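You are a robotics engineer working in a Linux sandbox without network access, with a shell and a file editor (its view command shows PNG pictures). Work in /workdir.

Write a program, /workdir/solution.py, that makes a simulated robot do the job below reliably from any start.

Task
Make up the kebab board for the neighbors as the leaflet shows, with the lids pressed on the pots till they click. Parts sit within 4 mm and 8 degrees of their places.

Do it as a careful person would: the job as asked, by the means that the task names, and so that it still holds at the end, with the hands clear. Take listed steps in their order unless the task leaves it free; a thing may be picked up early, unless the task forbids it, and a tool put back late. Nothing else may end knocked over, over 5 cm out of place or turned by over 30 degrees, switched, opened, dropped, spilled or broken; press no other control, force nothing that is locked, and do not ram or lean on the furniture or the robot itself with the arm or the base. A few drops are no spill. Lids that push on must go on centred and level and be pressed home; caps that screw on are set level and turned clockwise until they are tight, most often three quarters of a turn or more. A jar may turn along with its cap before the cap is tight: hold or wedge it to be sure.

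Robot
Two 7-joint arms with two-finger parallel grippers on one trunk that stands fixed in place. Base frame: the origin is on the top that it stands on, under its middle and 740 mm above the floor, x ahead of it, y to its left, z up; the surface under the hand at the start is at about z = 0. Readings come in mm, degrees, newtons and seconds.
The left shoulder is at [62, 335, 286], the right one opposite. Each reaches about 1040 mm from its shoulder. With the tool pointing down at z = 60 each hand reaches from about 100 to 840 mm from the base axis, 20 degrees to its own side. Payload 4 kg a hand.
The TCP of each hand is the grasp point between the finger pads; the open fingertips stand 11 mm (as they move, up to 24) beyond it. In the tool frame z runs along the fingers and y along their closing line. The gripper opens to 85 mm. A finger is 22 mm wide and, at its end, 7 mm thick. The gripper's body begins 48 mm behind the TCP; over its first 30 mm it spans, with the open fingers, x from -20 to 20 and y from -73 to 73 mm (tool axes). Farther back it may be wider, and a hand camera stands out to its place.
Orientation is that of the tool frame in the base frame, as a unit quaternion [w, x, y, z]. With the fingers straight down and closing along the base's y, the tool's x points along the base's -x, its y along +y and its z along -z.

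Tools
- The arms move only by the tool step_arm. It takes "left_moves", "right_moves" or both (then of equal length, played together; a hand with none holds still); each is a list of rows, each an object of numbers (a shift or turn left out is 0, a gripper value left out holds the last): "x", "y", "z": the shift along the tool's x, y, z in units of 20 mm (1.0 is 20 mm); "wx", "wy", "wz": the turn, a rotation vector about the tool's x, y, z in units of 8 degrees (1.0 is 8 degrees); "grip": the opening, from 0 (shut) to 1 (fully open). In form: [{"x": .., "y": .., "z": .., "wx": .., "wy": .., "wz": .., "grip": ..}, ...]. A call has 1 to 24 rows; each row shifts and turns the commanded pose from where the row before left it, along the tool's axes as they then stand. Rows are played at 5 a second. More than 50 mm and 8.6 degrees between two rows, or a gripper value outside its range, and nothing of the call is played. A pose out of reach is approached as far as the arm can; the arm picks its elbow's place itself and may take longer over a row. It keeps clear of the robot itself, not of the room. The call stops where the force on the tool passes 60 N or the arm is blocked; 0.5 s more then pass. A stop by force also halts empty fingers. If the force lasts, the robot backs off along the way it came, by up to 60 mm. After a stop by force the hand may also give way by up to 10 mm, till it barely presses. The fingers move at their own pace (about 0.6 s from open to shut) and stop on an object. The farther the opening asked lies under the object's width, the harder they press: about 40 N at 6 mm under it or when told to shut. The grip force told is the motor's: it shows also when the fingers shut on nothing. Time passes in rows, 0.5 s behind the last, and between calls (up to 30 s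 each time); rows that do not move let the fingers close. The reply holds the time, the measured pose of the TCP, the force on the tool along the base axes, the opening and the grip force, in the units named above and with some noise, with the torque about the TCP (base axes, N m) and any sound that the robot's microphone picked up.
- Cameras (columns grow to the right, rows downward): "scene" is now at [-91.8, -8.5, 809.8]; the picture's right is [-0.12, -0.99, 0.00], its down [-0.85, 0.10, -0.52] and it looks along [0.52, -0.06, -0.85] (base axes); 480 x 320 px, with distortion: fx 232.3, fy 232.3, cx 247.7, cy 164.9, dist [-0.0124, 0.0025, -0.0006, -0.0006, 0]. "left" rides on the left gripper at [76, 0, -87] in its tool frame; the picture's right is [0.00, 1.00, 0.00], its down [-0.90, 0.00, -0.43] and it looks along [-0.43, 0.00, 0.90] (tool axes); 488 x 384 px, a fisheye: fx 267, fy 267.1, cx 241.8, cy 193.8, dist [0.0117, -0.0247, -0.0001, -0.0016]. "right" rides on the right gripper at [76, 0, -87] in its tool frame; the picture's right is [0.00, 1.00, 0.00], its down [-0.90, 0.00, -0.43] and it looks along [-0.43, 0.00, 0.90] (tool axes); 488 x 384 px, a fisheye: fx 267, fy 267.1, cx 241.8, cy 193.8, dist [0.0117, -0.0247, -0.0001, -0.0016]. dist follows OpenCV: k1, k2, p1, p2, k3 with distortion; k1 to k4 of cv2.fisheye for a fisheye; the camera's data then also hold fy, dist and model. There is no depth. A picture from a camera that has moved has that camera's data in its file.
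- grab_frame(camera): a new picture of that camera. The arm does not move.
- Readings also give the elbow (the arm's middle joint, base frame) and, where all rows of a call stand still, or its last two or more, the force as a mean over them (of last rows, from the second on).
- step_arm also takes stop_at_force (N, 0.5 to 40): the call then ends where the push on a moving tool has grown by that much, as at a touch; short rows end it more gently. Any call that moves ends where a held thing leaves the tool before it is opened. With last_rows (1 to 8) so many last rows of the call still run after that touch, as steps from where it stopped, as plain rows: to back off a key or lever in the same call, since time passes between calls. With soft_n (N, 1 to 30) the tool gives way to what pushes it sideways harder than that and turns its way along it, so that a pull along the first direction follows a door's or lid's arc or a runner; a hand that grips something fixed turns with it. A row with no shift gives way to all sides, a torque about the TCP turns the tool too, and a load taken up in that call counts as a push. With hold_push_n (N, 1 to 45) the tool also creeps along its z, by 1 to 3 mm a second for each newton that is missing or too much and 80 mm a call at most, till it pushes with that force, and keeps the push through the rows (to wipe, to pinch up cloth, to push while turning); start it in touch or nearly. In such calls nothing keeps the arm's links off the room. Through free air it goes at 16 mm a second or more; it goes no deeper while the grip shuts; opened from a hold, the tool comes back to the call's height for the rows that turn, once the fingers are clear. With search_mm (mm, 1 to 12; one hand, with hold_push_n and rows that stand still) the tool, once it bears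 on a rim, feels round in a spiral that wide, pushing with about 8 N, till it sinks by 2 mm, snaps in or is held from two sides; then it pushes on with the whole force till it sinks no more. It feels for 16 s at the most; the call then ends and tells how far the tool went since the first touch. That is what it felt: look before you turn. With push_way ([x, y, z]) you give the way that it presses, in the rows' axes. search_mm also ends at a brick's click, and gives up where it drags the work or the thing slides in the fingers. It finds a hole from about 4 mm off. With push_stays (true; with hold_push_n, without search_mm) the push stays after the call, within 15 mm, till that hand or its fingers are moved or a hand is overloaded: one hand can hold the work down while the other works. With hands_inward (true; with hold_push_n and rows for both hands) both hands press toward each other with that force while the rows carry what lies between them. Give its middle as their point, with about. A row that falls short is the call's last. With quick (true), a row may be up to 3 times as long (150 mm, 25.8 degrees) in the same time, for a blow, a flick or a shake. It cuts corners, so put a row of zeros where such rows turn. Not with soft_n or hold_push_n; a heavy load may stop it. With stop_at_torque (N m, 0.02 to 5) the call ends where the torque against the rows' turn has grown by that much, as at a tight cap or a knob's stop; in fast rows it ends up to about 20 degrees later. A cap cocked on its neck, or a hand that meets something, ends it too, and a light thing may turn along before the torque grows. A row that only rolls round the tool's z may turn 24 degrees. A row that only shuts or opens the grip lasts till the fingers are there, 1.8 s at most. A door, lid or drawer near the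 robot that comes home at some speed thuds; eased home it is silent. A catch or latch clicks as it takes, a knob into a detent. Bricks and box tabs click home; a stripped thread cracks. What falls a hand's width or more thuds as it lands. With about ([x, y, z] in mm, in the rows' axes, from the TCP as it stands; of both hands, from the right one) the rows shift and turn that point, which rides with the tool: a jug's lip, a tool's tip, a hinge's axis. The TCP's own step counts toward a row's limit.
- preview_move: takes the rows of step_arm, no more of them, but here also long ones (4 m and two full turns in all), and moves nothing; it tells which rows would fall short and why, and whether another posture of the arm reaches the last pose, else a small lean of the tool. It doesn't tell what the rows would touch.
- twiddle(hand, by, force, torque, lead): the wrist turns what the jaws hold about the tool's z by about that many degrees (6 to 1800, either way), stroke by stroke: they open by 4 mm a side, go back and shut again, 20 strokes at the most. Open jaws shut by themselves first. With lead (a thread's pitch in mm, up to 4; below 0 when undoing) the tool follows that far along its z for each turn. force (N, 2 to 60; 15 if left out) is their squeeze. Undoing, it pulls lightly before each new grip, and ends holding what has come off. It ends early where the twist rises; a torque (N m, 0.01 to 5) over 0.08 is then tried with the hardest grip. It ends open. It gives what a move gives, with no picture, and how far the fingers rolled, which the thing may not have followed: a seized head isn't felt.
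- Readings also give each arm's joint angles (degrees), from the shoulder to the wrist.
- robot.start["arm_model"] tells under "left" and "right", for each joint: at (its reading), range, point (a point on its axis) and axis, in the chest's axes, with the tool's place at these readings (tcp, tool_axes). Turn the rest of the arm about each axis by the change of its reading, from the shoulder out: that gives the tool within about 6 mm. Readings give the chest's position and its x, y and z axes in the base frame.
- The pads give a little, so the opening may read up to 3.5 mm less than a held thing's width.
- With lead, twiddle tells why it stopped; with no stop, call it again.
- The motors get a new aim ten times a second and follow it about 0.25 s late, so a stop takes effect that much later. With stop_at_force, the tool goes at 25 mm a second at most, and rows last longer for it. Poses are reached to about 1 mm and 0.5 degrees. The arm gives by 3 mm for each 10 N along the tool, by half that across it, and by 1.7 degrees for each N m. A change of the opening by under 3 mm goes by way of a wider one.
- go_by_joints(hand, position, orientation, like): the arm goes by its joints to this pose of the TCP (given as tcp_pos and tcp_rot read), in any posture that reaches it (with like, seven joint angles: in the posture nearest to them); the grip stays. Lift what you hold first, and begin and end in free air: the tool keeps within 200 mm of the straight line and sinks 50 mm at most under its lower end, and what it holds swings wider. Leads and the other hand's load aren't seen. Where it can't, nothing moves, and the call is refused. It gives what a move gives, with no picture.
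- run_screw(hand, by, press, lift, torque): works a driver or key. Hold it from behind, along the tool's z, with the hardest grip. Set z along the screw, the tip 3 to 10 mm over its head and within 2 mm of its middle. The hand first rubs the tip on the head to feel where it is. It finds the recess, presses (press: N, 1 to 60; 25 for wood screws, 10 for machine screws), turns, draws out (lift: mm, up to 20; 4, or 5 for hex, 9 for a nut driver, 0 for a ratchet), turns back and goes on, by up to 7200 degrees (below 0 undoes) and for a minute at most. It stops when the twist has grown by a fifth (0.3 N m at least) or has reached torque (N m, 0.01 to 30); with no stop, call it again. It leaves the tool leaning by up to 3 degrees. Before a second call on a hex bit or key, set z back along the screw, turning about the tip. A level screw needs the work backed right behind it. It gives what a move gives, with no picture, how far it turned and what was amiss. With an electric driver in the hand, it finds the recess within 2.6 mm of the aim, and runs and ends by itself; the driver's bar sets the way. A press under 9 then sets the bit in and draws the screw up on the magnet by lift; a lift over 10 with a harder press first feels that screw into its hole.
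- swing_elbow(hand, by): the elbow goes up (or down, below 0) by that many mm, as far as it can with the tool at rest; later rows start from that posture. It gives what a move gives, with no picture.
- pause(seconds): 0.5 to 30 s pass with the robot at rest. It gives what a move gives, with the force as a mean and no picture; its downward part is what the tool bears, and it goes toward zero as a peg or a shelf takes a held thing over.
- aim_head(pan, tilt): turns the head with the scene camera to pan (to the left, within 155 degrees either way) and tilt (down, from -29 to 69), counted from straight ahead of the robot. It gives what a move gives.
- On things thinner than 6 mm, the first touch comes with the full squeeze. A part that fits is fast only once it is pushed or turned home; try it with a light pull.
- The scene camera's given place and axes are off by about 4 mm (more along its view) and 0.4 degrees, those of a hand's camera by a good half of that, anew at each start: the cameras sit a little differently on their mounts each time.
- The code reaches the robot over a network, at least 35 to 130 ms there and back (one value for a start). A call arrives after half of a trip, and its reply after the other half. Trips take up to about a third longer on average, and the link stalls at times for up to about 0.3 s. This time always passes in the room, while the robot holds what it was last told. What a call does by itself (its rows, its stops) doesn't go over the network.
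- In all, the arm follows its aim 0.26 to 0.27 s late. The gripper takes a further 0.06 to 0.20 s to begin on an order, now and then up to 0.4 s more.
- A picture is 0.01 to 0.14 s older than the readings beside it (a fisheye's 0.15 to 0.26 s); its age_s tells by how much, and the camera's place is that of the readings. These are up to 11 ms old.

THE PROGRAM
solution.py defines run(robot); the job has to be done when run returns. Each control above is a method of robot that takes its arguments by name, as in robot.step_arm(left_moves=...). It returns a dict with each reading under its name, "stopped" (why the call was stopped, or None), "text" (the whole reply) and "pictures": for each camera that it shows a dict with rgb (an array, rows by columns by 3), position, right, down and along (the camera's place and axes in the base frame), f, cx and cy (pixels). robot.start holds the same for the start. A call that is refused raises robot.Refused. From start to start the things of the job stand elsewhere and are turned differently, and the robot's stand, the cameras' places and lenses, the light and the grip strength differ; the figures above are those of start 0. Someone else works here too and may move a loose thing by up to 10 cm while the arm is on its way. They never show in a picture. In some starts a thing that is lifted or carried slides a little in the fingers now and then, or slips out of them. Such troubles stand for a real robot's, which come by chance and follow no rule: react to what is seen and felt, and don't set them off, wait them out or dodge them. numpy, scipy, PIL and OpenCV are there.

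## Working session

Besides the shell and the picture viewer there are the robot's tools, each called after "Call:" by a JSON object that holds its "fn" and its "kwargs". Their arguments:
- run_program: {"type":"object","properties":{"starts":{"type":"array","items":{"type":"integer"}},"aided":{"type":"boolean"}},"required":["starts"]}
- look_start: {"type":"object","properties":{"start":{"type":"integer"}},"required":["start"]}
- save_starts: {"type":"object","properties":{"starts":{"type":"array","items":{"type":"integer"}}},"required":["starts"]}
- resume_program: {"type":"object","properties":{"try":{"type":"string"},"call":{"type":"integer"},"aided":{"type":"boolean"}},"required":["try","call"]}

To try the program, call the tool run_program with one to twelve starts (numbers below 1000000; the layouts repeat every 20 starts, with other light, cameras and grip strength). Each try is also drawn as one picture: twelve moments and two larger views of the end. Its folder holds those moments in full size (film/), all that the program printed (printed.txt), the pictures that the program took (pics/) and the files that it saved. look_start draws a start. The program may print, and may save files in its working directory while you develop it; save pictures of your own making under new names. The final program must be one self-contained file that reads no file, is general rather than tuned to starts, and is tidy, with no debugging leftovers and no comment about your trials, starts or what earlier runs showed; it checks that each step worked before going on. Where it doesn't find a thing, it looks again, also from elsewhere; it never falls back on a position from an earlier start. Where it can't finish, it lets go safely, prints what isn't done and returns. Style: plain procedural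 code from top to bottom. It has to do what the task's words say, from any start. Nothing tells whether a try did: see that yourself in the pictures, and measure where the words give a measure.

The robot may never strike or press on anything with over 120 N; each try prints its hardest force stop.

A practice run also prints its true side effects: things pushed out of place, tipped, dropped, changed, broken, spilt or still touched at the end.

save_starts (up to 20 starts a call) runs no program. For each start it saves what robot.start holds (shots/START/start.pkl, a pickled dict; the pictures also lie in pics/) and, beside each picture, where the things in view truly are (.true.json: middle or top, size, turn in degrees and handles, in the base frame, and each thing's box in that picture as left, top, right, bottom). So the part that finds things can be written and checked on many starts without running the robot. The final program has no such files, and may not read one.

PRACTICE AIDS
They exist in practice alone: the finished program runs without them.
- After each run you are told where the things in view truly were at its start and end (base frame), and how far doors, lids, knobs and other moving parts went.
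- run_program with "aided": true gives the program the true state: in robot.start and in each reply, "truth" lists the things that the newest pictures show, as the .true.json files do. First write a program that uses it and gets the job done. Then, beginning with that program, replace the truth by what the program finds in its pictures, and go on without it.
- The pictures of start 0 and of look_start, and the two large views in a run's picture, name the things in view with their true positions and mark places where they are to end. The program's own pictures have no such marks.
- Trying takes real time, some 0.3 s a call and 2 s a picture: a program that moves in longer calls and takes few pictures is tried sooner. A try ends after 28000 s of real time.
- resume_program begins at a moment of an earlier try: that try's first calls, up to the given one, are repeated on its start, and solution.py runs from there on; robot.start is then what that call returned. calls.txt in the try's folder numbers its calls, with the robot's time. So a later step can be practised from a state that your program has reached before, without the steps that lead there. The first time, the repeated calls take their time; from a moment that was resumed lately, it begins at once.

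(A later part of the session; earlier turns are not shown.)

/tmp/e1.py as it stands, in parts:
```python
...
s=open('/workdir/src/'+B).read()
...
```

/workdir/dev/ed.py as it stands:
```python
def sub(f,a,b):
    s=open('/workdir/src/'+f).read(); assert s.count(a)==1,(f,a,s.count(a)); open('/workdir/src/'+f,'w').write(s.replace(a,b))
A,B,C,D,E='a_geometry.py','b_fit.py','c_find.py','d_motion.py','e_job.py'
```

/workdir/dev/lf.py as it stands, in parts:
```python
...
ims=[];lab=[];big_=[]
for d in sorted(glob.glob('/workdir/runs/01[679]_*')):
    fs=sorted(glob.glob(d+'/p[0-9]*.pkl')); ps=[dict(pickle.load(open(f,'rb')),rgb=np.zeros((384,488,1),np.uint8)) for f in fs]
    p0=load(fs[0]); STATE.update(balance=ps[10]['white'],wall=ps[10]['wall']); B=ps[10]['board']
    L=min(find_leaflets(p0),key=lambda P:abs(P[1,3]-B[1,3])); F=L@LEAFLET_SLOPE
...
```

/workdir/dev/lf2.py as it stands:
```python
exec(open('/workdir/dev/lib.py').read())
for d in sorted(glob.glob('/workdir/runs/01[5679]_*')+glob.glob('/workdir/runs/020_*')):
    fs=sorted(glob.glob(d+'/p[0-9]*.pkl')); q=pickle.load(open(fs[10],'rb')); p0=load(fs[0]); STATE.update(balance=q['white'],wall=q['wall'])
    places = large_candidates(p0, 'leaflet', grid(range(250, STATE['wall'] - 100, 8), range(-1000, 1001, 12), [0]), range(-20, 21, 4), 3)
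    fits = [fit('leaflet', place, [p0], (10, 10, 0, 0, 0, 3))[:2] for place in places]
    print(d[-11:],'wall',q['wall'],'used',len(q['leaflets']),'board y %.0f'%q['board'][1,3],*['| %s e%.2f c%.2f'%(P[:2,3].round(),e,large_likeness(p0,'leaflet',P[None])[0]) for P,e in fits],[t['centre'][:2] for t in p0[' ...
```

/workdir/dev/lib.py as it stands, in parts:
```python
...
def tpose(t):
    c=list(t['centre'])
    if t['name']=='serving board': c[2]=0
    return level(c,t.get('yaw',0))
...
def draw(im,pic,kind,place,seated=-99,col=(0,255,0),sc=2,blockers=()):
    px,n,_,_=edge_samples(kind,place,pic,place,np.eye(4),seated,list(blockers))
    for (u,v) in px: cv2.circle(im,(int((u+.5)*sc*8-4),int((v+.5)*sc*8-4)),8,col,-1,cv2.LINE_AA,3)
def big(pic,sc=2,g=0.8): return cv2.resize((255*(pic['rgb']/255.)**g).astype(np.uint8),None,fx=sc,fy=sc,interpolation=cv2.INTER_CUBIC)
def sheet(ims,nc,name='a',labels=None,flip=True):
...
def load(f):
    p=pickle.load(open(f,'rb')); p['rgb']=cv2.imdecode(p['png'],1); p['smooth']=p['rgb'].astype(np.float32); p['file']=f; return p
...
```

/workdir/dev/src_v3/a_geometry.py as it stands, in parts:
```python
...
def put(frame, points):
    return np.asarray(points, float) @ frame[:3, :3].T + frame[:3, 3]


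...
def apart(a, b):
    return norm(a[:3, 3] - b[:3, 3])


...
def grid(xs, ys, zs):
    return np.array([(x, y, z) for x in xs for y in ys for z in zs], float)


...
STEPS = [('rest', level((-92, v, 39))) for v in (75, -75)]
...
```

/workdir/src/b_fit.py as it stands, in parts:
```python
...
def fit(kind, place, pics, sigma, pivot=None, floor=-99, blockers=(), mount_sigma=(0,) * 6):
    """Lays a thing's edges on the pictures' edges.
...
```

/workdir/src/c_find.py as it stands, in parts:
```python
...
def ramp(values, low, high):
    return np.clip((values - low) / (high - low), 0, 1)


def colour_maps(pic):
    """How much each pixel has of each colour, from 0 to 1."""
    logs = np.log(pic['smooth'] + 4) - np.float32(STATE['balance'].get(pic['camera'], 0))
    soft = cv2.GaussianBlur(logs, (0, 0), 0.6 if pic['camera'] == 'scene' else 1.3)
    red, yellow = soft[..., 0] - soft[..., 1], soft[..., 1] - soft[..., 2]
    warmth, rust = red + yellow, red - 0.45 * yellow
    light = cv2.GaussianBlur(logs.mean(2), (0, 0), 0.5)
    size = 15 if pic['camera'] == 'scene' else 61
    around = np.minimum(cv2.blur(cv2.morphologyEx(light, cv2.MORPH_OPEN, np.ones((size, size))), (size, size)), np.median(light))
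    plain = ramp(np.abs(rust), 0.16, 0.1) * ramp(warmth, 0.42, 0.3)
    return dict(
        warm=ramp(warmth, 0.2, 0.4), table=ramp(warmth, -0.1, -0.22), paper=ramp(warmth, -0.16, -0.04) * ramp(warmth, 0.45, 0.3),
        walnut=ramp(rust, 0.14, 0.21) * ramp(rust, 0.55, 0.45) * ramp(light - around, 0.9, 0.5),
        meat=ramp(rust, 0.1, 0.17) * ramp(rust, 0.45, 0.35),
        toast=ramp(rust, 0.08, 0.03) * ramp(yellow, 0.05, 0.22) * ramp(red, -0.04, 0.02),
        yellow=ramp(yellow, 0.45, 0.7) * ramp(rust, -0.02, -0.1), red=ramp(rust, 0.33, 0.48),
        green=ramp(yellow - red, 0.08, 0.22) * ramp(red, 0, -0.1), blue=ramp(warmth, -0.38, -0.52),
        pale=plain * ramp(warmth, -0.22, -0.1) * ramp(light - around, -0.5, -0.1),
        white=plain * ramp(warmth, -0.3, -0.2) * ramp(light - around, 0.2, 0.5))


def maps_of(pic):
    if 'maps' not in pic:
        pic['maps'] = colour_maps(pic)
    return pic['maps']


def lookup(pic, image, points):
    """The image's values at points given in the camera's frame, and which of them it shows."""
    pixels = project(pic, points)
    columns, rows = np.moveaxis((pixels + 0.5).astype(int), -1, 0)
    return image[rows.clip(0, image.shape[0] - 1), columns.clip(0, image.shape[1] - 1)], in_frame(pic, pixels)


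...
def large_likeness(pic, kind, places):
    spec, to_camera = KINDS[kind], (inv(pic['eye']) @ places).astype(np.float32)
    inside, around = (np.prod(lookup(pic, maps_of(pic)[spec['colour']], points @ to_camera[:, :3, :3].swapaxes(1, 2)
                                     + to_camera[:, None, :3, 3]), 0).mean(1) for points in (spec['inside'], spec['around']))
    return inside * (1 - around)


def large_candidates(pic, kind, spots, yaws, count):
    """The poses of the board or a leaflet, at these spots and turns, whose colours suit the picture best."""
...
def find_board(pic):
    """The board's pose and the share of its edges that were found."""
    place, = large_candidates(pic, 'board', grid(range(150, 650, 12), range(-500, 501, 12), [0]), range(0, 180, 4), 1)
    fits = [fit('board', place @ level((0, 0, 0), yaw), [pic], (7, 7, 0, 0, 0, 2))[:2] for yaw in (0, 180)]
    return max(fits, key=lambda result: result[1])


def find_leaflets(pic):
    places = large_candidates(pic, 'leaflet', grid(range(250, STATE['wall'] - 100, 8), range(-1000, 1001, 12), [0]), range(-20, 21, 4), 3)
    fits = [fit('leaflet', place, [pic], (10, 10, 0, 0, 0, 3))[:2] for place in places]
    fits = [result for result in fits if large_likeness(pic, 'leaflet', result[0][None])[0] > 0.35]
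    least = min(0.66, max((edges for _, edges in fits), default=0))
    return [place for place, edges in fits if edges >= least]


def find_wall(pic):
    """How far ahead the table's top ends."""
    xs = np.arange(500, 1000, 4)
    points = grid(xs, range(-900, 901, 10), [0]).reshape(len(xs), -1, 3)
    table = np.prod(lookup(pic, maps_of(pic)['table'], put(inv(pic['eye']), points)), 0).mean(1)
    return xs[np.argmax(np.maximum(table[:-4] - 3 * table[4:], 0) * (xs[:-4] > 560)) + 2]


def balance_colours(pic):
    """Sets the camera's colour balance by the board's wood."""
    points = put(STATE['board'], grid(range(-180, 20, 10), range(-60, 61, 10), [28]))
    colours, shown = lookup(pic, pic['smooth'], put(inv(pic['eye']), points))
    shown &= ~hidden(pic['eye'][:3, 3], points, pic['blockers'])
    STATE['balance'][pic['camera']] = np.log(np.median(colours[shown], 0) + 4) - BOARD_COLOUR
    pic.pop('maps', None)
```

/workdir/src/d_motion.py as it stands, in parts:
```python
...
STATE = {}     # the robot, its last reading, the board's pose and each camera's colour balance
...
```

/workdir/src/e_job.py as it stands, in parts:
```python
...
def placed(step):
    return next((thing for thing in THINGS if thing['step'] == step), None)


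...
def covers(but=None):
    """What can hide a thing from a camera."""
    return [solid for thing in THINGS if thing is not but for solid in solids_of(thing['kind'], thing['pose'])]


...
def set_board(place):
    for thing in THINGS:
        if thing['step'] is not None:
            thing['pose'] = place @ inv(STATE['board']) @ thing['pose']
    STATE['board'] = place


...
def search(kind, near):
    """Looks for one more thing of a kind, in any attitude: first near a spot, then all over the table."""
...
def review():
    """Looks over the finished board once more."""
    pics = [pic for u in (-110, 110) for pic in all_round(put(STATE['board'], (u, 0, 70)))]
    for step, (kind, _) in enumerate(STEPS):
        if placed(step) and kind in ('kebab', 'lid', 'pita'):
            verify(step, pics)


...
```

```bash
cd /workdir && sed -i "s/01\[5679\]/01[679]/" dev/lf2.py && python dev/lf2.py
```

```text
016_start20 wall 732 used 2 board y -17 | [508. -15.] e0.79 c0.90 | [513. 864.] e0.77 c0.74 | [ 498. -388.] e0.57 c0.48 []
016_start21 wall 732 used 2 board y -230 | [ 513. -236.] e0.75 c1.00 | [524. 663.] e0.79 c0.90 | [ 516. -448.] e0.53 c0.61 []
017_start22 wall 736 used 1 board y 180 | [468. 180.] e0.80 c0.90 | [ 512. -194.] e0.50 c0.20 | [579. 341.] e0.40 c0.48 []
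017_start23 wall 684 used 2 board y 48 | [474.  19.] e0.63 c0.89 | [480. 919.] e0.86 c0.49 | [281. 500.] e0.53 c0.32 []
017_start24 wall 684 used 1 board y -212 | [ 466. -253.] e0.64 c1.00 | [461. 654.] e0.69 c0.84 | [472. -28.] e0.35 c0.38 []
017_start25 wall 684 used 2 board y 30 | [451.  17.] e0.80 c0.66 | [481. 917.] e0.72 c0.67 | [455. 227.] e0.53 c0.45 []
017_start26 wall 732 used 2 board y -18 | [526.  -8.] e0.70 c1.00 | [527. 865.] e0.83 c0.62 | [ 537. -384.] e0.39 c0.38 []
017_start27 wall 732 used 2 board y -122 | [ 492. -132.] e0.73 c0.96 | [530. 783.] e0.85 c0.73 | [504.  86.] e0.49 c0.42 []
019_start28 wall 728 used 1 board y 98 | [495.  66.] e0.72 c0.87 | [541. 969.] e0.77 c0.31 | [ 531. -307.] e0.43 c0.54 []
019_start29 wall 720 used 1 board y -10 | [509. -31.] e0.78 c0.62 | [521. 863.] e0.79 c0.35 | [ 553. -408.] e0.43 c0.47 []
019_start30 wall 732 used 2 board y 84 | [525.  91.] e0.71 c0.92 | [534. 963.] e0.85 c0.54 | [ 507. -328.] e0.54 c0.25 []
019_start31 wall 732 used 2 board y -207 | [ 474. -174.] e0.81 c1.00 | [521. 704.] e0.76 c0.85 | [250. 581.] e0.50 c0.55 []
019_start32 wall 724 used 1 board y 80 | [502.  75.] e0.71 c0.33 | [ 478. -309.] e0.43 c0.24 | [368. 623.] e0.39 c0.34 []
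019_start33 wall 736 used 2 board y -33 | [424. -20.] e0.78 c0.84 | [520. 859.] e0.76 c0.61 | [245. 586.] e0.47 c0.51 []
019_start34 wall 684 used 2 board y 35 | [443.  49.] e0.84 c0.90 | [478. 918.] e0.77 c0.69 | [ 432. -157.] e0.60 c0.37 []
019_start35 wall 728 used 2 board y -231 | [ 487. -225.] e0.82 c0.97 | [515. 653.] e0.71 c0.77 | [501.  29.] e0.57 c0.44 []
019_start36 wall 728 used 2 board y -115 | [532. 774.] e0.83 c0.64 | [ 520. -128.] e0.77 c0.57 | [ 489. -498.] e0.52 c0.38 []
019_start37 wall 732 used 2 board y -20 | [522. 861.] e0.76 c0.85 | [498.  -7.] e0.78 c0.94 | [ 492. -385.] e0.45 c0.38 []
019_start38 wall 676 used 2 board y -73 | [ 450. -107.] e0.80 c0.82 | [466. 815.] e0.76 c0.59 | [445. 105.] e0.65 c0.41 []
019_start39 wall 732 used 1 board y 81 | [536.  78.] e0.71 c1.00 | [ 539. -296.] e0.47 c0.61 | [531. 969.] e0.85 c0.49 []
020_start40 wall 720 used 2 board y -17 | [509. -31.] e0.76 c0.91 | [523. 847.] e0.72 c0.67 | [ 500. -405.] e0.58 c0.41 []
020_start41 wall 728 used 2 board y -230 | [527. 657.] e0.71 c0.60 | [ 507. -240.] e0.73 c0.61 | [ 426. -505.] e0.45 c0.13 []
020_start42 wall 732 used 1 board y 180 | [457. 181.] e0.82 c0.79 | [ 452. -191.] e0.44 c0.37 | [467. 392.] e0.55 c0.38 []
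020_start43 wall 676 used 2 board y 48 | [481.  27.] e0.65 c0.95 | [485. 913.] e0.77 c0.53 | [468. 278.] e0.36 c0.30 []
020_start44 wall 688 used 2 board y -212 | [ 470. -256.] e0.67 c1.00 | [478. 654.] e0.80 c0.92 | [476. -35.] e0.36 c0.38 []
020_start45 wall 672 used 2 board y 30 | [443.  18.] e0.80 c0.34 | [470. 910.] e0.72 c0.41 | [ 396. -391.] e0.43 c0.25 []
020_start46 wall 728 used 2 board y -18 | [522.  -1.] e0.74 c0.92 | [530. 868.] e0.75 c0.70 | [257. 576.] e0.45 c0.53 []
020_start47 wall 724 used 2 board y -122 | [ 492. -130.] e0.83 c0.69 | [532. 769.] e0.76 c0.66 | [505.  87.] e0.52 c0.33 []
```

```bash
cd /workdir && cat > dev/lf3.py <<'EOF'
exec(open('/workdir/dev/lib.py').read())
ims=[]
for d in sys.argv[1:]:
    fs=sorted(glob.glob('runs/'+d+'/p[0-9]*.pkl')); q=pickle.load(open(fs[10],'rb')); p=load(fs[0]); STATE.update(balance=q['white'],wall=q['wall'])
    im=big(p,1.5); m=maps_of(p); mm=cv2.resize((np.dstack([m['paper'],m['warm'],m['table']])*255).astype(np.uint8),None,fx=1.5,fy=1.5)
    for P in find_leaflets(p): draw(im,p,'leaflet',P,sc=1.5)
    ims+=[im[:330],mm[:330]]
    print(d,q['white']['scene'],[np.round(-s[np.argmin(s[:,1]),3]) for s in q['leaflets']])
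sheet(ims,2)
EOF
python dev/lf3.py 019_start32 020_start45 017_start24
```

```text
019_start32 [4.91 4.97 5.06] [np.float64(96.0)]
020_start45 [4.67 4.69 4.72] [np.float64(-706.0), np.float64(198.0)]
017_start24 [4.66 4.66 4.67] [np.float64(-448.0)]
```

View /workdir/out/a.png

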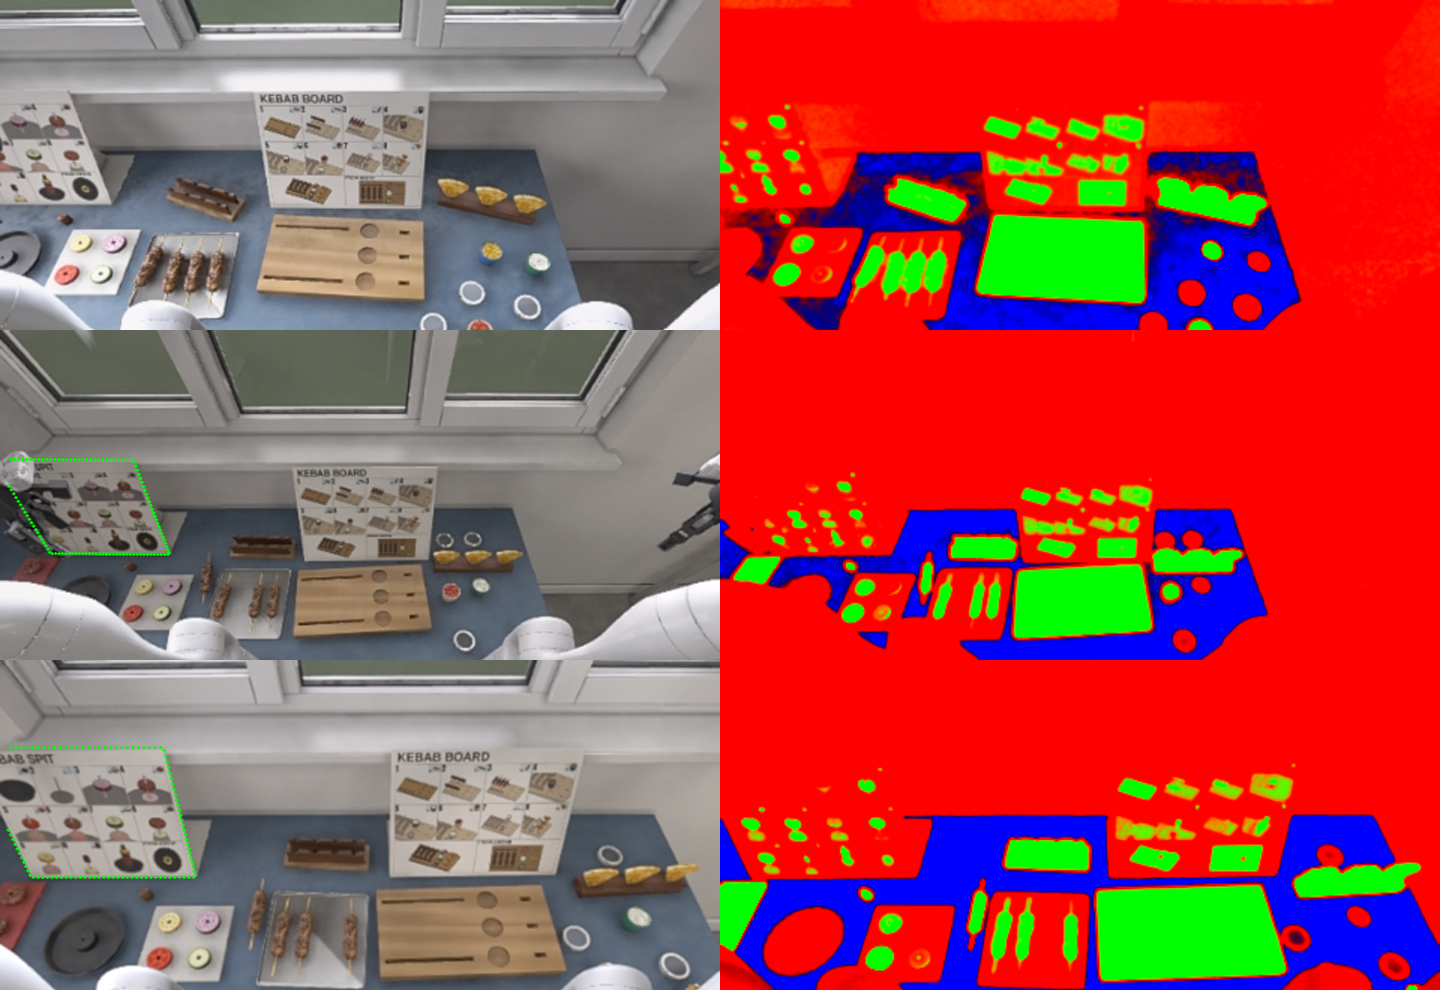

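```bash
cd /workdir && cat > dev/lf4.py <<'EOF'
exec(open('/workdir/dev/lib.py').read())
for d in sorted(glob.glob('/workdir/runs/01[679]_*')+glob.glob('/workdir/runs/020_*')):
    fs=sorted(glob.glob(d+'/p[0-9]*.pkl')); q=pickle.load(open(fs[10],'rb')); p=load(fs[0]); B=q['board']
    lg=cv2.GaussianBlur(np.log(p['smooth']+4)-np.float32(q['white']['scene']),(0,0),.6); w=lg[...,0]-lg[...,2]
    def at(P): v,s=lookup(p,w,put(inv(p['eye']),P)); return v[s]
    y=B[1,3]
    print(d[-11:],'table',np.percentile(at(grid(range(100,640,10),np.arange(-500,500,10)+y,[0])),[5,15,25,35]),'far',np.percentile(at(grid(range(600,660,10),np.r_[260:550:10,-500:-300:10]+y,[0])),[10,50,75]),'wall',np.percentile(at(grid(range(760,900,10),np.r_[320:550:10,-600:-350:10]+y,[0])),[5,50,95]),'paper',np.percentile(at(grid(range(560,660,10),np.r_[-150:150:10]+y,[0])),[2,10]))
EOF
python dev/lf4.py
```

```text
016_start20 table [-0.38 -0.34 -0.28 -0.19] far [-0.31 -0.22 -0.14] wall [0.11 0.13 0.15] paper [0.15 0.16]
016_start21 table [-0.31 -0.29 -0.27 -0.23] far [-0.3  -0.26 -0.08] wall [0.07 0.1  0.13] paper [0.12 0.13]
017_start22 table [-0.37 -0.33 -0.28 -0.18] far [-0.32 -0.16 -0.09] wall [0.05 0.07 0.1 ] paper [0.12 0.13]
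017_start23 table [-0.34 -0.32 -0.29 -0.25] far [-0.33 -0.3  -0.01] wall [0.   0.01 0.03] paper [0.03 0.03]
017_start24 table [-0.33 -0.3  -0.27 -0.18] far [-0.32 -0.29 -0.27] wall [0.07 0.09 0.12] paper [0.11 0.12]
017_start25 table [-0.4  -0.37 -0.32 -0.15] far [-0.43 -0.38 -0.35] wall [-0.02 -0.01  0.01] paper [0.05 0.07]
017_start26 table [-0.3  -0.28 -0.26 -0.23] far [-0.3  -0.28 -0.26] wall [0.05 0.06 0.07] paper [0.08 0.09]
017_start27 table [-0.42 -0.38 -0.35 -0.26] far [-0.36 -0.3  -0.03] wall [-0.02  0.01  0.04] paper [0.   0.01]
019_start28 table [-0.31 -0.29 -0.27 -0.21] far [-0.27 -0.16  0.13] wall [0.04 0.06 0.1 ] paper [0.08 0.09]
019_start29 table [-0.21 -0.19 -0.16 -0.13] far [-0.18  0.07  0.69] wall [0.15 0.16 0.19] paper [0.19 0.19]
019_start30 table [-0.3  -0.28 -0.25 -0.22] far [-0.29 -0.25 -0.15] wall [0.02 0.03 0.05] paper [0.06 0.07]
019_start31 table [-0.39 -0.35 -0.29 -0.18] far [-0.33 -0.28 -0.24] wall [-0.01  0.01  0.02] paper [0.03 0.03]
019_start32 table [-0.24 -0.21 -0.18 -0.11] far [-0.17 -0.12 -0.1 ] wall [0.17 0.2  0.23] paper [0.21 0.21]
019_start33 table [-0.33 -0.3  -0.28 -0.13] far [-0.32 -0.27  0.66] wall [0.02 0.03 0.04] paper [0.04 0.05]
019_start34 table [-0.35 -0.31 -0.27 -0.19] far [-0.32 -0.29 -0.27] wall [0.03 0.04 0.07] paper [0.05 0.05]
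019_start35 table [-0.32 -0.28 -0.24 -0.16] far [-0.25 -0.22 -0.08] wall [0.1  0.13 0.15] paper [0.11 0.12]
019_start36 table [-0.24 -0.22 -0.2  -0.17] far [-0.22 -0.2  -0.19] wall [0.08 0.14 0.17] paper [0.17 0.18]
019_start37 table [-0.37 -0.34 -0.32 -0.26] far [-0.35 -0.3  -0.27] wall [0.08 0.1  0.12] paper [0.11 0.11]
019_start38 table [-0.22 -0.2  -0.18 -0.11] far [-0.24 -0.21 -0.2 ] wall [0.14 0.16 0.2 ] paper [0.18 0.19]
019_start39 table [-0.39 -0.37 -0.35 -0.32] far [-0.35 -0.08  0.7 ] wall [0.05 0.06 0.07] paper [0.07 0.07]
020_start40 table [-0.25 -0.23 -0.21 -0.18] far [-0.24 -0.19 -0.05] wall [0.12 0.15 0.17] paper [0.17 0.17]
020_start41 table [-0.28 -0.24 -0.16 -0.09] far [-0.15 -0.07  0.04] wall [0.06 0.08 0.1 ] paper [0.14 0.15]
020_start42 table [-0.29 -0.26 -0.23 -0.17] far [-0.26 -0.23  0.05] wall [0.04 0.05 0.07] paper [0.08 0.08]
020_start43 table [-0.25 -0.23 -0.21 -0.14] far [-0.26 -0.23  0.03] wall [0.08 0.09 0.12] paper [0.12 0.12]
020_start44 table [-0.44 -0.4  -0.37 -0.26] far [-0.41 -0.38 -0.36] wall [-0.02 -0.    0.04] paper [0.01 0.02]
020_start45 table [-0.26 -0.23 -0.19 -0.01] far [-0.26 -0.23 -0.22] wall [0.13 0.14 0.15] paper [0.16 0.16]
020_start46 table [-0.36 -0.32 -0.27 -0.19] far [-0.3  -0.26 -0.23] wall [0.04 0.06 0.07] paper [0.09 0.1 ]
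020_start47 table [-0.25 -0.22 -0.18 -0.12] far [-0.21 -0.16  0.11] wall [0.12 0.14 0.16] paper [0.16 0.17]
```

```bash
cd /workdir && cat > /tmp/e4.py <<'EOF'
exec(open('/workdir/dev/ed.py').read())
sub(C,"""    return dict(
        warm=ramp(warmth, 0.2, 0.4), table=ramp(warmth, -0.1, -0.22), paper=ramp(warmth, -0.16, -0.04) * ramp(warmth, 0.45, 0.3),""",
"""    tint = warmth - np.median(warmth)
    return dict(
        warm=ramp(warmth, 0.2, 0.4), table=ramp(tint, -0.08, -0.18), paper=ramp(tint, -0.16, -0.06) * ramp(tint, 0.35, 0.2),""")
sub(C,"""def find_leaflets(pic):
    places = large_candidates(pic, 'leaflet', grid(range(250, STATE['wall'] - 100, 8), range(-1000, 1001, 12), [0]), range(-20, 21, 4), 3)
    fits = [fit('leaflet', place, [pic], (10, 10, 0, 0, 0, 3))[:2] for place in places]
    fits = [result for result in fits if large_likeness(pic, 'leaflet', result[0][None])[0] > 0.35]
    least = min(0.66, max((edges for _, edges in fits), default=0))
    return [place for place, edges in fits if edges >= least]
""","""def find_leaflets(pic):
    spots = grid(range(350, STATE['wall'] - 150, 8), range(-1000, 1001, 12), [0])
    fits = [fit('leaflet', place, [pic], (10, 10, 0, 0, 0, 3)) for place in large_candidates(pic, 'leaflet', spots, range(-20, 21, 4), 5)]
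    scored, found = [(edges + 0.2 * large_likeness(pic, 'leaflet', place[None])[0], place) for place, edges, _, _ in fits], []
    for score, place in sorted(scored, key=lambda option: -option[0]):
        if not found or score > 0.7 and all(apart(place, other) > 410 for other in found):
            found.append(place)
    return found
""")
sub(E,"""    for step, (kind, _) in enumerate(STEPS):
        if placed(step) and kind""","""    board, edges, _, _ = fit('board', STATE['board'], pics, (2, 2, 0, 0, 0, 0.5), blockers=covers())
    if edges > 0.55:
        set_board(board)
    for step, (kind, _) in enumerate(STEPS):
        if placed(step) and kind""")
EOF
python /tmp/e4.py
cat > dev/lf2.py <<'EOF'
exec(open('/workdir/dev/lib.py').read())
for d in sorted(glob.glob('/workdir/runs/00[789]_*')+glob.glob('/workdir/runs/01[5679]_*')+glob.glob('/workdir/runs/02?_*'),key=lambda d:int(d.split('start')[1])%20):
    fs=sorted(glob.glob(d+'/p[0-9]*.pkl'))
    if not fs: continue
    p=load(fs[0])
    if p['camera']!='scene': continue
    STATE.update(balance={},wall=800); B,be=find_board(p); STATE['board']=B; tb=[t for t in p['truth'] if 'board' in t['name']][0]
    balance_colours(p); STATE['wall']=find_wall(p)
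    spots = grid(range(350, STATE['wall'] - 150, 8), range(-1000, 1001, 12), [0])
    fits = [fit('leaflet', place, [p], (10, 10, 0, 0, 0, 3)) for place in large_candidates(p, 'leaflet', spots, range(-20, 21, 4), 5)]
    sc=sorted([(edges + 0.2 * large_likeness(p, 'leaflet', place[None])[0], place) for place, edges, _, _ in fits],key=lambda o:-o[0]); F=find_leaflets(p)
    print(d[-11:],'board %.2f %.0f'%(be,apart(B,tpose(tb))),'wall',STATE['wall'],*['| %s %.2f%s'%((P[:2,3]-(0,B[1,3])).round().astype(int),e,'*'*any(apart(P,f)<.1 for f in F)) for e,P in sc[:4]])
EOF
python dev/lf2.py
```

```text
/007_start0 board 0.84 4 wall 732 | [513  -3] 0.89* | [525 878] 0.78* | [ 502 -209] 0.68 | [394 449] 0.45
016_start20 board 0.85 7 wall 732 | [508  -2] 0.98* | [513 877] 0.93* | [ 498 -375] 0.67 | [517 664] 0.62
020_start40 board 0.84 10 wall 736 | [510  -4] 0.95* | [523 874] 0.88* | [ 500 -379] 0.66 | [394 449] 0.50
/007_start1 board 0.80 5 wall 740 | [509  -7] 0.99* | [527 893] 0.93* | [ 509 -259] 0.64 | [493 304] 0.58
016_start21 board 0.87 5 wall 736 | [523 892] 0.98* | [514  -7] 0.95* | [ 516 -383] 0.61 | [508 240] 0.60
020_start41 board 0.80 3 wall 736 | [508  -7] 0.89* | [528 889] 0.88* | [ 508 -224] 0.68 | [545 612] 0.52
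/008_start2 board 0.83 10 wall 744 | [469   3] 1.01* | [532 504] 0.61 | [ 473 -374] 0.54 | [582 166] 0.53
017_start22 board 0.87 2 wall 740 | [468   1] 0.98* | [476 210] 0.67 | [ 478 -373] 0.63 | [ 565 -184] 0.49
020_start42 board 0.85 4 wall 728 | [457   1] 0.98* | [467 212] 0.63 | [525 816] 0.55 | [533 505] 0.50
/008_start3 board 0.86 6 wall 688 | [476 -23] 0.92* | [527 918] 0.58 | [ 461 -393] 0.57 | [483 648] 0.51
017_start23 board 0.84 5 wall 692 | [481 872] 0.95* | [480 -23] 0.86* | [369 164] 0.45 | [349 512] 0.44
020_start43 board 0.80 9 wall 692 | [485 861] 0.91* | [481 -24] 0.85* | [ 456 -435] 0.63 | [486 645] 0.55
/008_start4 board 0.80 8 wall 688 | [476 -37] 0.91* | [475 875] 0.72* | [470 209] 0.57 | [ 503 -359] 0.50
017_start24 board 0.84 8 wall 672 | [461 866] 0.85* | [466 -41] 0.84* | [ 483 -414] 0.54 | [348 639] 0.47
020_start44 board 0.81 4 wall 684 | [477 866] 0.99* | [470 -43] 0.87* | [ 470 -258] 0.50 | [358 478] 0.46
/008_start5 board 0.82 11 wall 688 | [442 -14] 0.99* | [478 887] 0.94* | [457 199] 0.62 | [ 530 -210] 0.55
017_start25 board 0.84 8 wall 700 | [451 -14] 0.94* | [480 886] 0.83* | [456 243] 0.59 | [ 406 -427] 0.48
020_start45 board 0.81 3 wall 688 | [470 877] 0.85* | [431 -22] 0.71* | [450 443] 0.64 | [449 240] 0.62
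/008_start6 board 0.84 7 wall 732 | [522   7] 0.87* | [516 870] 0.69 | [ 496 -362] 0.56 | [498 217] 0.55
017_start26 board 0.87 3 wall 732 | [527 880] 0.95* | [526   7] 0.89* | [ 520 -367] 0.49 | [543 222] 0.46
020_start46 board 0.81 7 wall 732 | [522  10] 0.93* | [530 880] 0.89* | [332 434] 0.54 | [ 532 -369] 0.54
/008_start7 board 0.83 16 wall 756 | [495 -11] 1.01* | [549 891] 0.92* | [514 199] 0.57 | [530 516] 0.53
017_start27 board 0.80 6 wall 740 | [530 899] 0.95* | [491 -16] 0.89* | [503 210] 0.58 | [ 466 -381] 0.54
020_start47 board 0.83 5 wall 744 | [492 -11] 1.03* | [533 889] 0.92* | [514 306] 0.58 | [ 557 -410] 0.51
/008_start8 board 0.84 4 wall 732 | [482 -34] 1.00* | [528 870] 0.92* | [403 640] 0.48 | [475 195] 0.47
019_start28 board 0.83 9 wall 748 | [495 -32] 0.90* | [541 835] 0.70 | [ 517 -280] 0.52 | [369 533] 0.51
/008_start9 board 0.79 8 wall 748 | [522 -31] 0.91* | [537 882] 0.85* | [519 192] 0.59 | [ 481 -391] 0.58
019_start29 board 0.84 3 wall 736 | [511 -25] 0.98* | [521 871] 0.95* | [ 553 -401] 0.50 | [569 652] 0.48
008_start10 board 0.84 8 wall 740 | [532 882] 0.96* | [518   5] 0.94* | [ 510 -367] 0.62 | [565 222] 0.50
019_start30 board 0.87 6 wall 744 | [534 879] 0.96* | [525   7] 0.89* | [ 512 -366] 0.58 | [513 212] 0.57
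009_start11 board 0.82 2 wall 732 | [475  37] 1.01* | [526 915] 0.81* | [512 689] 0.54 | [481 283] 0.51
015_start11 board 0.82 3 wall 732 | [475  37] 1.00* | [524 915] 0.95* | [469 253] 0.55 | [512 688] 0.53
019_start31 board 0.81 4 wall 732 | [474  37] 1.01* | [521 915] 0.92* | [ 502 -383] 0.59 | [ 501 -172] 0.55
009_start12 board 0.81 15 wall 744 | [506   4] 0.86* | [532 882] 0.71* | [ 499 -291] 0.49 | [572 364] 0.48
015_start12 board 0.81 16 wall 740 | [506   4] 0.86* | [532 886] 0.83* | [537 674] 0.65 | [570 363] 0.50
019_start32 board 0.83 9 wall 724 | [503   3] 0.90* | [516 870] 0.85* | [485 216] 0.59 | [347 544] 0.50
009_start13 board 0.81 7 wall 744 | [442  12] 1.00* | [532 898] 0.93* | [ 449 -196] 0.65 | [532 661] 0.61
015_start13 board 0.81 7 wall 744 | [442  12] 1.00* | [533 898] 0.99* | [ 449 -199] 0.64 | [596 564] 0.47
019_start33 board 0.84 6 wall 728 | [424  10] 0.97* | [520 889] 0.87* | [ 434 -199] 0.62 | [437 228] 0.50
009_start14 board 0.80 3 wall 692 | [444   8] 0.94* | [480 885] 0.86* | [456 218] 0.65 | [ 460 -369] 0.56
015_start14 board 0.79 3 wall 696 | [444  13] 0.94* | [481 885] 0.90* | [456 218] 0.65 | [ 432 -236] 0.58
019_start34 board 0.83 4 wall 688 | [443  11] 1.02* | [478 880] 0.91* | [460 263] 0.62 | [468 609] 0.60
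009_start15 board 0.82 5 wall 724 | [488   9] 1.03* | [520 890] 1.02* | [501 262] 0.63 | [ 553 -590] 0.50
015_start15 board 0.82 5 wall 728 | [488   9] 1.02* | [521 890] 0.96* | [499 212] 0.70 | [ 574 -158] 0.47
019_start35 board 0.84 3 wall 736 | [488   8] 1.02* | [516 887] 0.89* | [500 256] 0.63 | [ 513 -378] 0.54
009_start16 board 0.86 6 wall 740 | [509 -10] 0.94* | [537 885] 0.73* | [ 500 -385] 0.55 | [582 664] 0.43
019_start36 board 0.84 10 wall 756 | [532 890] 1.00* | [520 -13] 0.94* | [ 514 1095] 0.75 | [524 686] 0.63
015_start16 board 0.86 6 wall 740 | [509 -10] 0.94* | [537 885] 0.92* | [528 688] 0.58 | [ 501 -382] 0.55
009_start17 board 0.86 7 wall 736 | [505   9] 0.94* | [525 885] 0.80* | [530 671] 0.58 | [ 494 -411] 0.56
019_start37 board 0.85 7 wall 728 | [498   8] 0.97* | [522 876] 0.93* | [ 508 -298] 0.54 | [501 253] 0.53
015_start17 board 0.86 7 wall 736 | [525 885] 0.98* | [505   9] 0.95* | [ 504 -312] 0.61 | [505 214] 0.58
009_start18 board 0.84 1 wall 684 | [459 -38] 0.98* | [430 872] 0.63 | [360 157] 0.54 | [ 461 -412] 0.53
019_start38 board 0.80 10 wall 676 | [450 -42] 0.99* | [ 442 -452] 0.65 | [465 806] 0.64 | [354 133] 0.50
015_start18 board 0.84 2 wall 684 | [460 -39] 0.98* | [472 887] 0.92* | [356 166] 0.58 | [ 476 -247] 0.55
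009_start19 board 0.79 3 wall 744 | [527  -5] 0.93* | [ 532 -221] 0.61 | [516 877] 0.61 | [599 245] 0.52
019_start39 board 0.82 6 wall 744 | [531 886] 0.95* | [534  -5] 0.92* | [ 539 -378] 0.59 | [601 252] 0.46
```

```bash
cd /workdir && cat > /tmp/e5.py <<'EOF'
exec(open('/workdir/dev/ed.py').read())
sub(C,"""def find_leaflets(pic):
    spots""","""def find_leaflets(pic):
    \"\"\"The poses of the leaflets that stand on the table; one is likely behind the board.\"\"\"
    spots""")
sub(C,"""    scored, found = [(edges + 0.2 * large_likeness(pic, 'leaflet', place[None])[0], place) for place, edges, _, _ in fits], []
    for score, place in sorted(scored, key=lambda option: -option[0]):
        if not found or score > 0.7 and all(apart(place, other) > 410 for other in found):""",
"""    scored = [(edges + 0.2 * large_likeness(pic, 'leaflet', place[None])[0] + 0.15 * (abs(place - STATE['board'])[1, 3] < 100), place)
              for place, edges, _, _ in fits]
    found = []
    for score, place in sorted(scored, key=lambda option: -option[0]):
        if score > 0.7 and all(apart(place, other) > 410 for other in found):""")
EOF
python /tmp/e5.py; sed -i "s/wall=ps\[10\]\['wall'\])/wall=ps[10]['wall'],board=ps[10]['board'])/" dev/lf.py; python dev/lf.py && echo done
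```

```text
done
```

View /workdir/out/a.png

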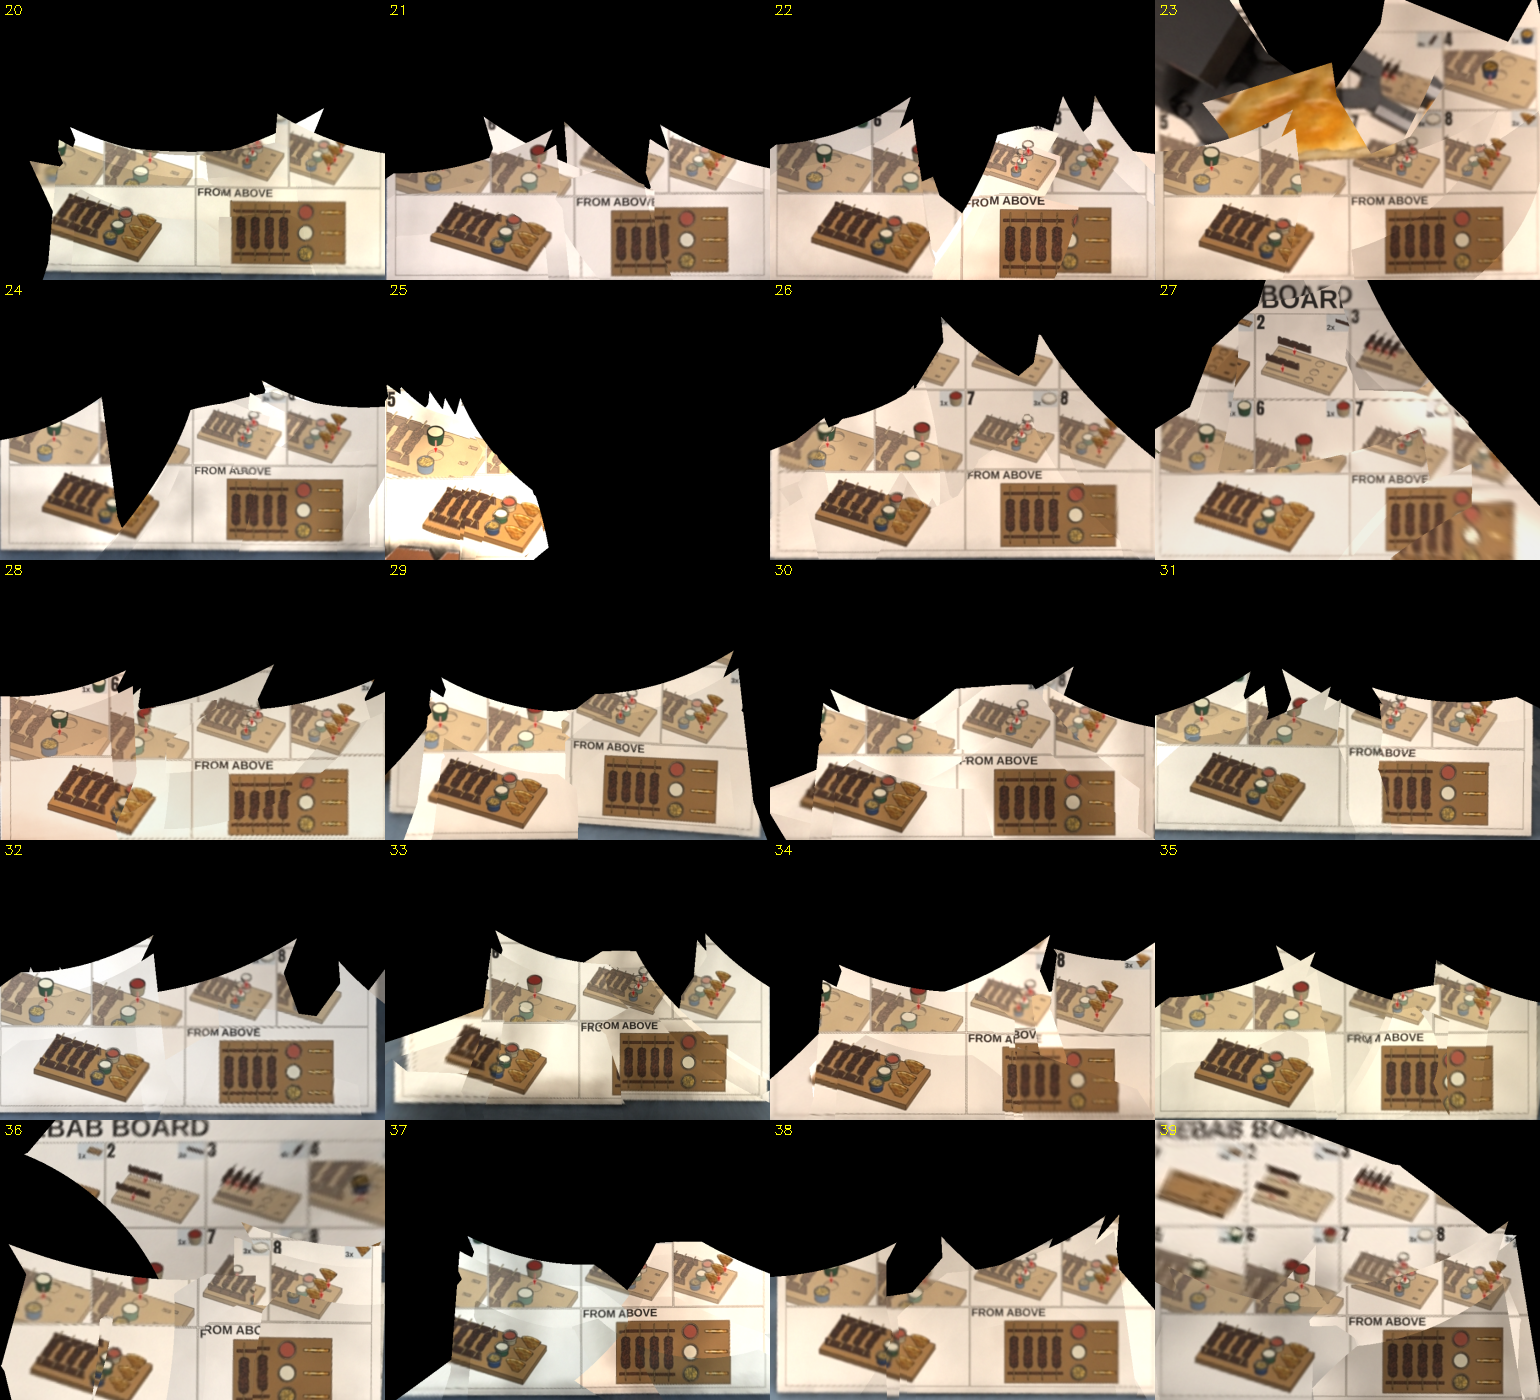

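```bash
cd /workdir && cat > dev/mg.py <<'EOF'
import re,glob,sys,numpy as np
np.set_printoptions(precision=2,suppress=True,linewidth=190)
R={}
for f in sum([glob.glob(f'/workdir/runs/{a}_*/log.txt') for a in sys.argv[1:]],[]):
    for l in open(f):
        m=re.search(r'fit (sits|refit|measure) (\w+) n(\d) q ([\d.]+) v ([\d.]+) moved \[(.*?)\] err \[(.*?)\] tilt (\d+)/(\d+)',l)
        if m:
            mv=np.array(m[6].split(),float); er=np.array(m[7].split(),float)
            if np.linalg.norm(er)<3.5 and (m[2]=='kebab' or abs(int(m[8])-int(m[9]))<8): R.setdefault((m[1],m[2],'n1' if m[3]=='1' else 'n+'),[]).append((float(m[4]),np.linalg.norm(mv[:3]),np.linalg.norm(mv[3:])))
for k in sorted(R):
    a=np.array(R[k]); print(*k,len(a),'q',np.sort(a[:,0])[:4],'shift',np.sort(a[:,1])[-3:],'turn',np.sort(a[:,2])[-3:])
EOF
python dev/mg.py 019 020; grep -c "NOT SITTING" runs/019*/log.txt runs/020*/log.txt | grep -v ":0"; awk 'length>120' src/*.py | wc -l; awk '{if(length>m)m=length} END{print m}' src/*.py; python -c "import black" ; python -c "import pyflakes"; python -c "import autopep8"; python -c "import yapf"
```

```text
measure board n1 633 q [0.   0.61 0.62 0.67] shift [1.39 1.63 1.71] turn [0.3 0.4 0.4]
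measure harissa n1 120 q [0. 0. 0. 0.] shift [8.14 8.21 8.31] turn [0.85 1.4  1.5 ]
measure lid n1 258 q [0.67 0.67 0.68 0.71] shift [16.4  16.5  16.71] turn [1.5  1.58 1.6 ]
measure rest n1 187 q [0.62 0.62 0.63 0.63] shift [ 8.92  9.   10.01] turn [1.7 1.7 1.7]
measure rice n1 123 q [0. 0. 0. 0.] shift [8.32 8.51 8.61] turn [1.99 1.99 2.7 ]
measure tzatziki n1 119 q [0. 0. 0. 0.] shift [8.5 8.5 8.7] turn [1.25 1.77 1.99]
refit harissa n+ 2 q [0.73 0.74] shift [0.14 0.41] turn [0.3 2.9]
refit harissa n1 24 q [0.61 0.66 0.67 0.7 ] shift [0.83 0.86 1.  ] turn [0.5 0.6 0.7]
refit kebab n+ 4 q [0.65 0.66 0.69 0.7 ] shift [0.1  0.1  0.22] turn [0.2 0.9 1.4]
refit kebab n1 100 q [0.61 0.63 0.63 0.64] shift [1.18 1.27 2.18] turn [0.2 0.2 0.3]
refit lid n+ 11 q [0.59 0.59 0.67 0.79] shift [0.24 0.47 0.58] turn [0.42 0.46 2.34]
refit lid n1 76 q [0.61 0.63 0.69 0.72] shift [0.96 1.03 1.48] turn [0.1 0.2 0.2]
refit pita n+ 23 q [0.58 0.59 0.7  0.7 ] shift [0.37 0.79 0.9 ] turn [0.82 1.08 1.41]
refit pita n1 81 q [0.58 0.66 0.66 0.69] shift [0.73 0.75 0.79] turn [0.5 0.5 0.5]
refit rest n+ 14 q [0.65 0.66 0.68 0.69] shift [0.17 0.42 1.2 ] turn [0.24 0.28 0.3 ]
refit rest n1 50 q [0.62 0.66 0.67 0.67] shift [0.9  1.03 1.16] turn [0.2 0.3 0.4]
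refit rice n+ 11 q [0.66 0.67 0.68 0.68] shift [0.24 0.24 0.28] turn [0.93 1.12 1.33]
refit rice n1 33 q [0.61 0.64 0.65 0.65] shift [0.71 0.91 0.94] turn [0.32 0.4  0.4 ]
refit tzatziki n+ 11 q [0.63 0.65 0.66 0.66] shift [0.24 0.36 0.37] turn [0.55 0.58 1.  ]
refit tzatziki n1 31 q [0.61 0.64 0.67 0.67] shift [0.71 0.72 0.91] turn [0.3 0.3 0.3]
sits harissa n+ 1 q [0.82] shift [1.71] turn [0.85]
sits harissa n1 19 q [0.8  0.83 0.85 0.85] shift [1.32 1.37 1.59] turn [1.56 1.67 1.72]
sits kebab n+ 82 q [0.58 0.62 0.62 0.62] shift [2.06 2.1  2.2 ] turn [0.51 0.72 0.81]
sits kebab n1 78 q [0.56 0.57 0.58 0.58] shift [1.95 1.99 2.02] turn [1.24 1.3  1.43]
sits lid n+ 65 q [0.78 0.78 0.78 0.79] shift [2.19 2.24 2.25] turn [0.47 0.49 0.54]
sits lid n1 55 q [0.71 0.82 0.82 0.83] shift [2.22 2.25 2.43] turn [0.64 0.64 0.72]
sits pita n+ 70 q [0.61 0.61 0.62 0.63] shift [2.22 2.39 2.73] turn [2.68 3.04 3.35]
sits pita n1 50 q [0.67 0.7  0.7  0.74] shift [1.45 1.48 1.63] turn [1.43 1.46 1.49]
sits rest n+ 6 q [0.68 0.69 0.7  0.7 ] shift [0.49 1.   1.03] turn [0.82 0.83 0.86]
sits rest n1 34 q [0.61 0.65 0.65 0.66] shift [1.5  1.61 2.25] turn [1.62 1.66 1.96]
sits rice n+ 4 q [0.8  0.82 0.84 0.86] shift [1.03 1.07 1.07] turn [0.54 0.71 0.71]
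sits rice n1 16 q [0.79 0.85 0.85 0.86] shift [1.22 1.36 1.45] turn [1.29 1.42 1.62]
sits tzatziki n+ 5 q [0.74 0.78 0.81 0.81] shift [1.22 1.45 1.5 ] turn [0.58 0.72 0.86]
sits tzatziki n1 15 q [0.69 0.7  0.74 0.76] shift [1.   1.12 1.31] turn [1.05 1.12 1.27]
runs/019_start34/log.txt:2
47
149Traceback (most recent call last):
  File "<string>", line 1, in <module>
    import black
ModuleNotFoundError: No module named 'black'
Traceback (most recent call last):
  File "<string>", line 1, in <module>
    import pyflakes
ModuleNotFoundError: No module named 'pyflakes'
Traceback (most recent call last):
  File "<string>", line 1, in <module>
    import autopep8
ModuleNotFoundError: No module named 'autopep8'
Traceback (most recent call last):
  File "<string>", line 1, in <module>
    import yapf
ModuleNotFoundError: No module named 'yapf'
```

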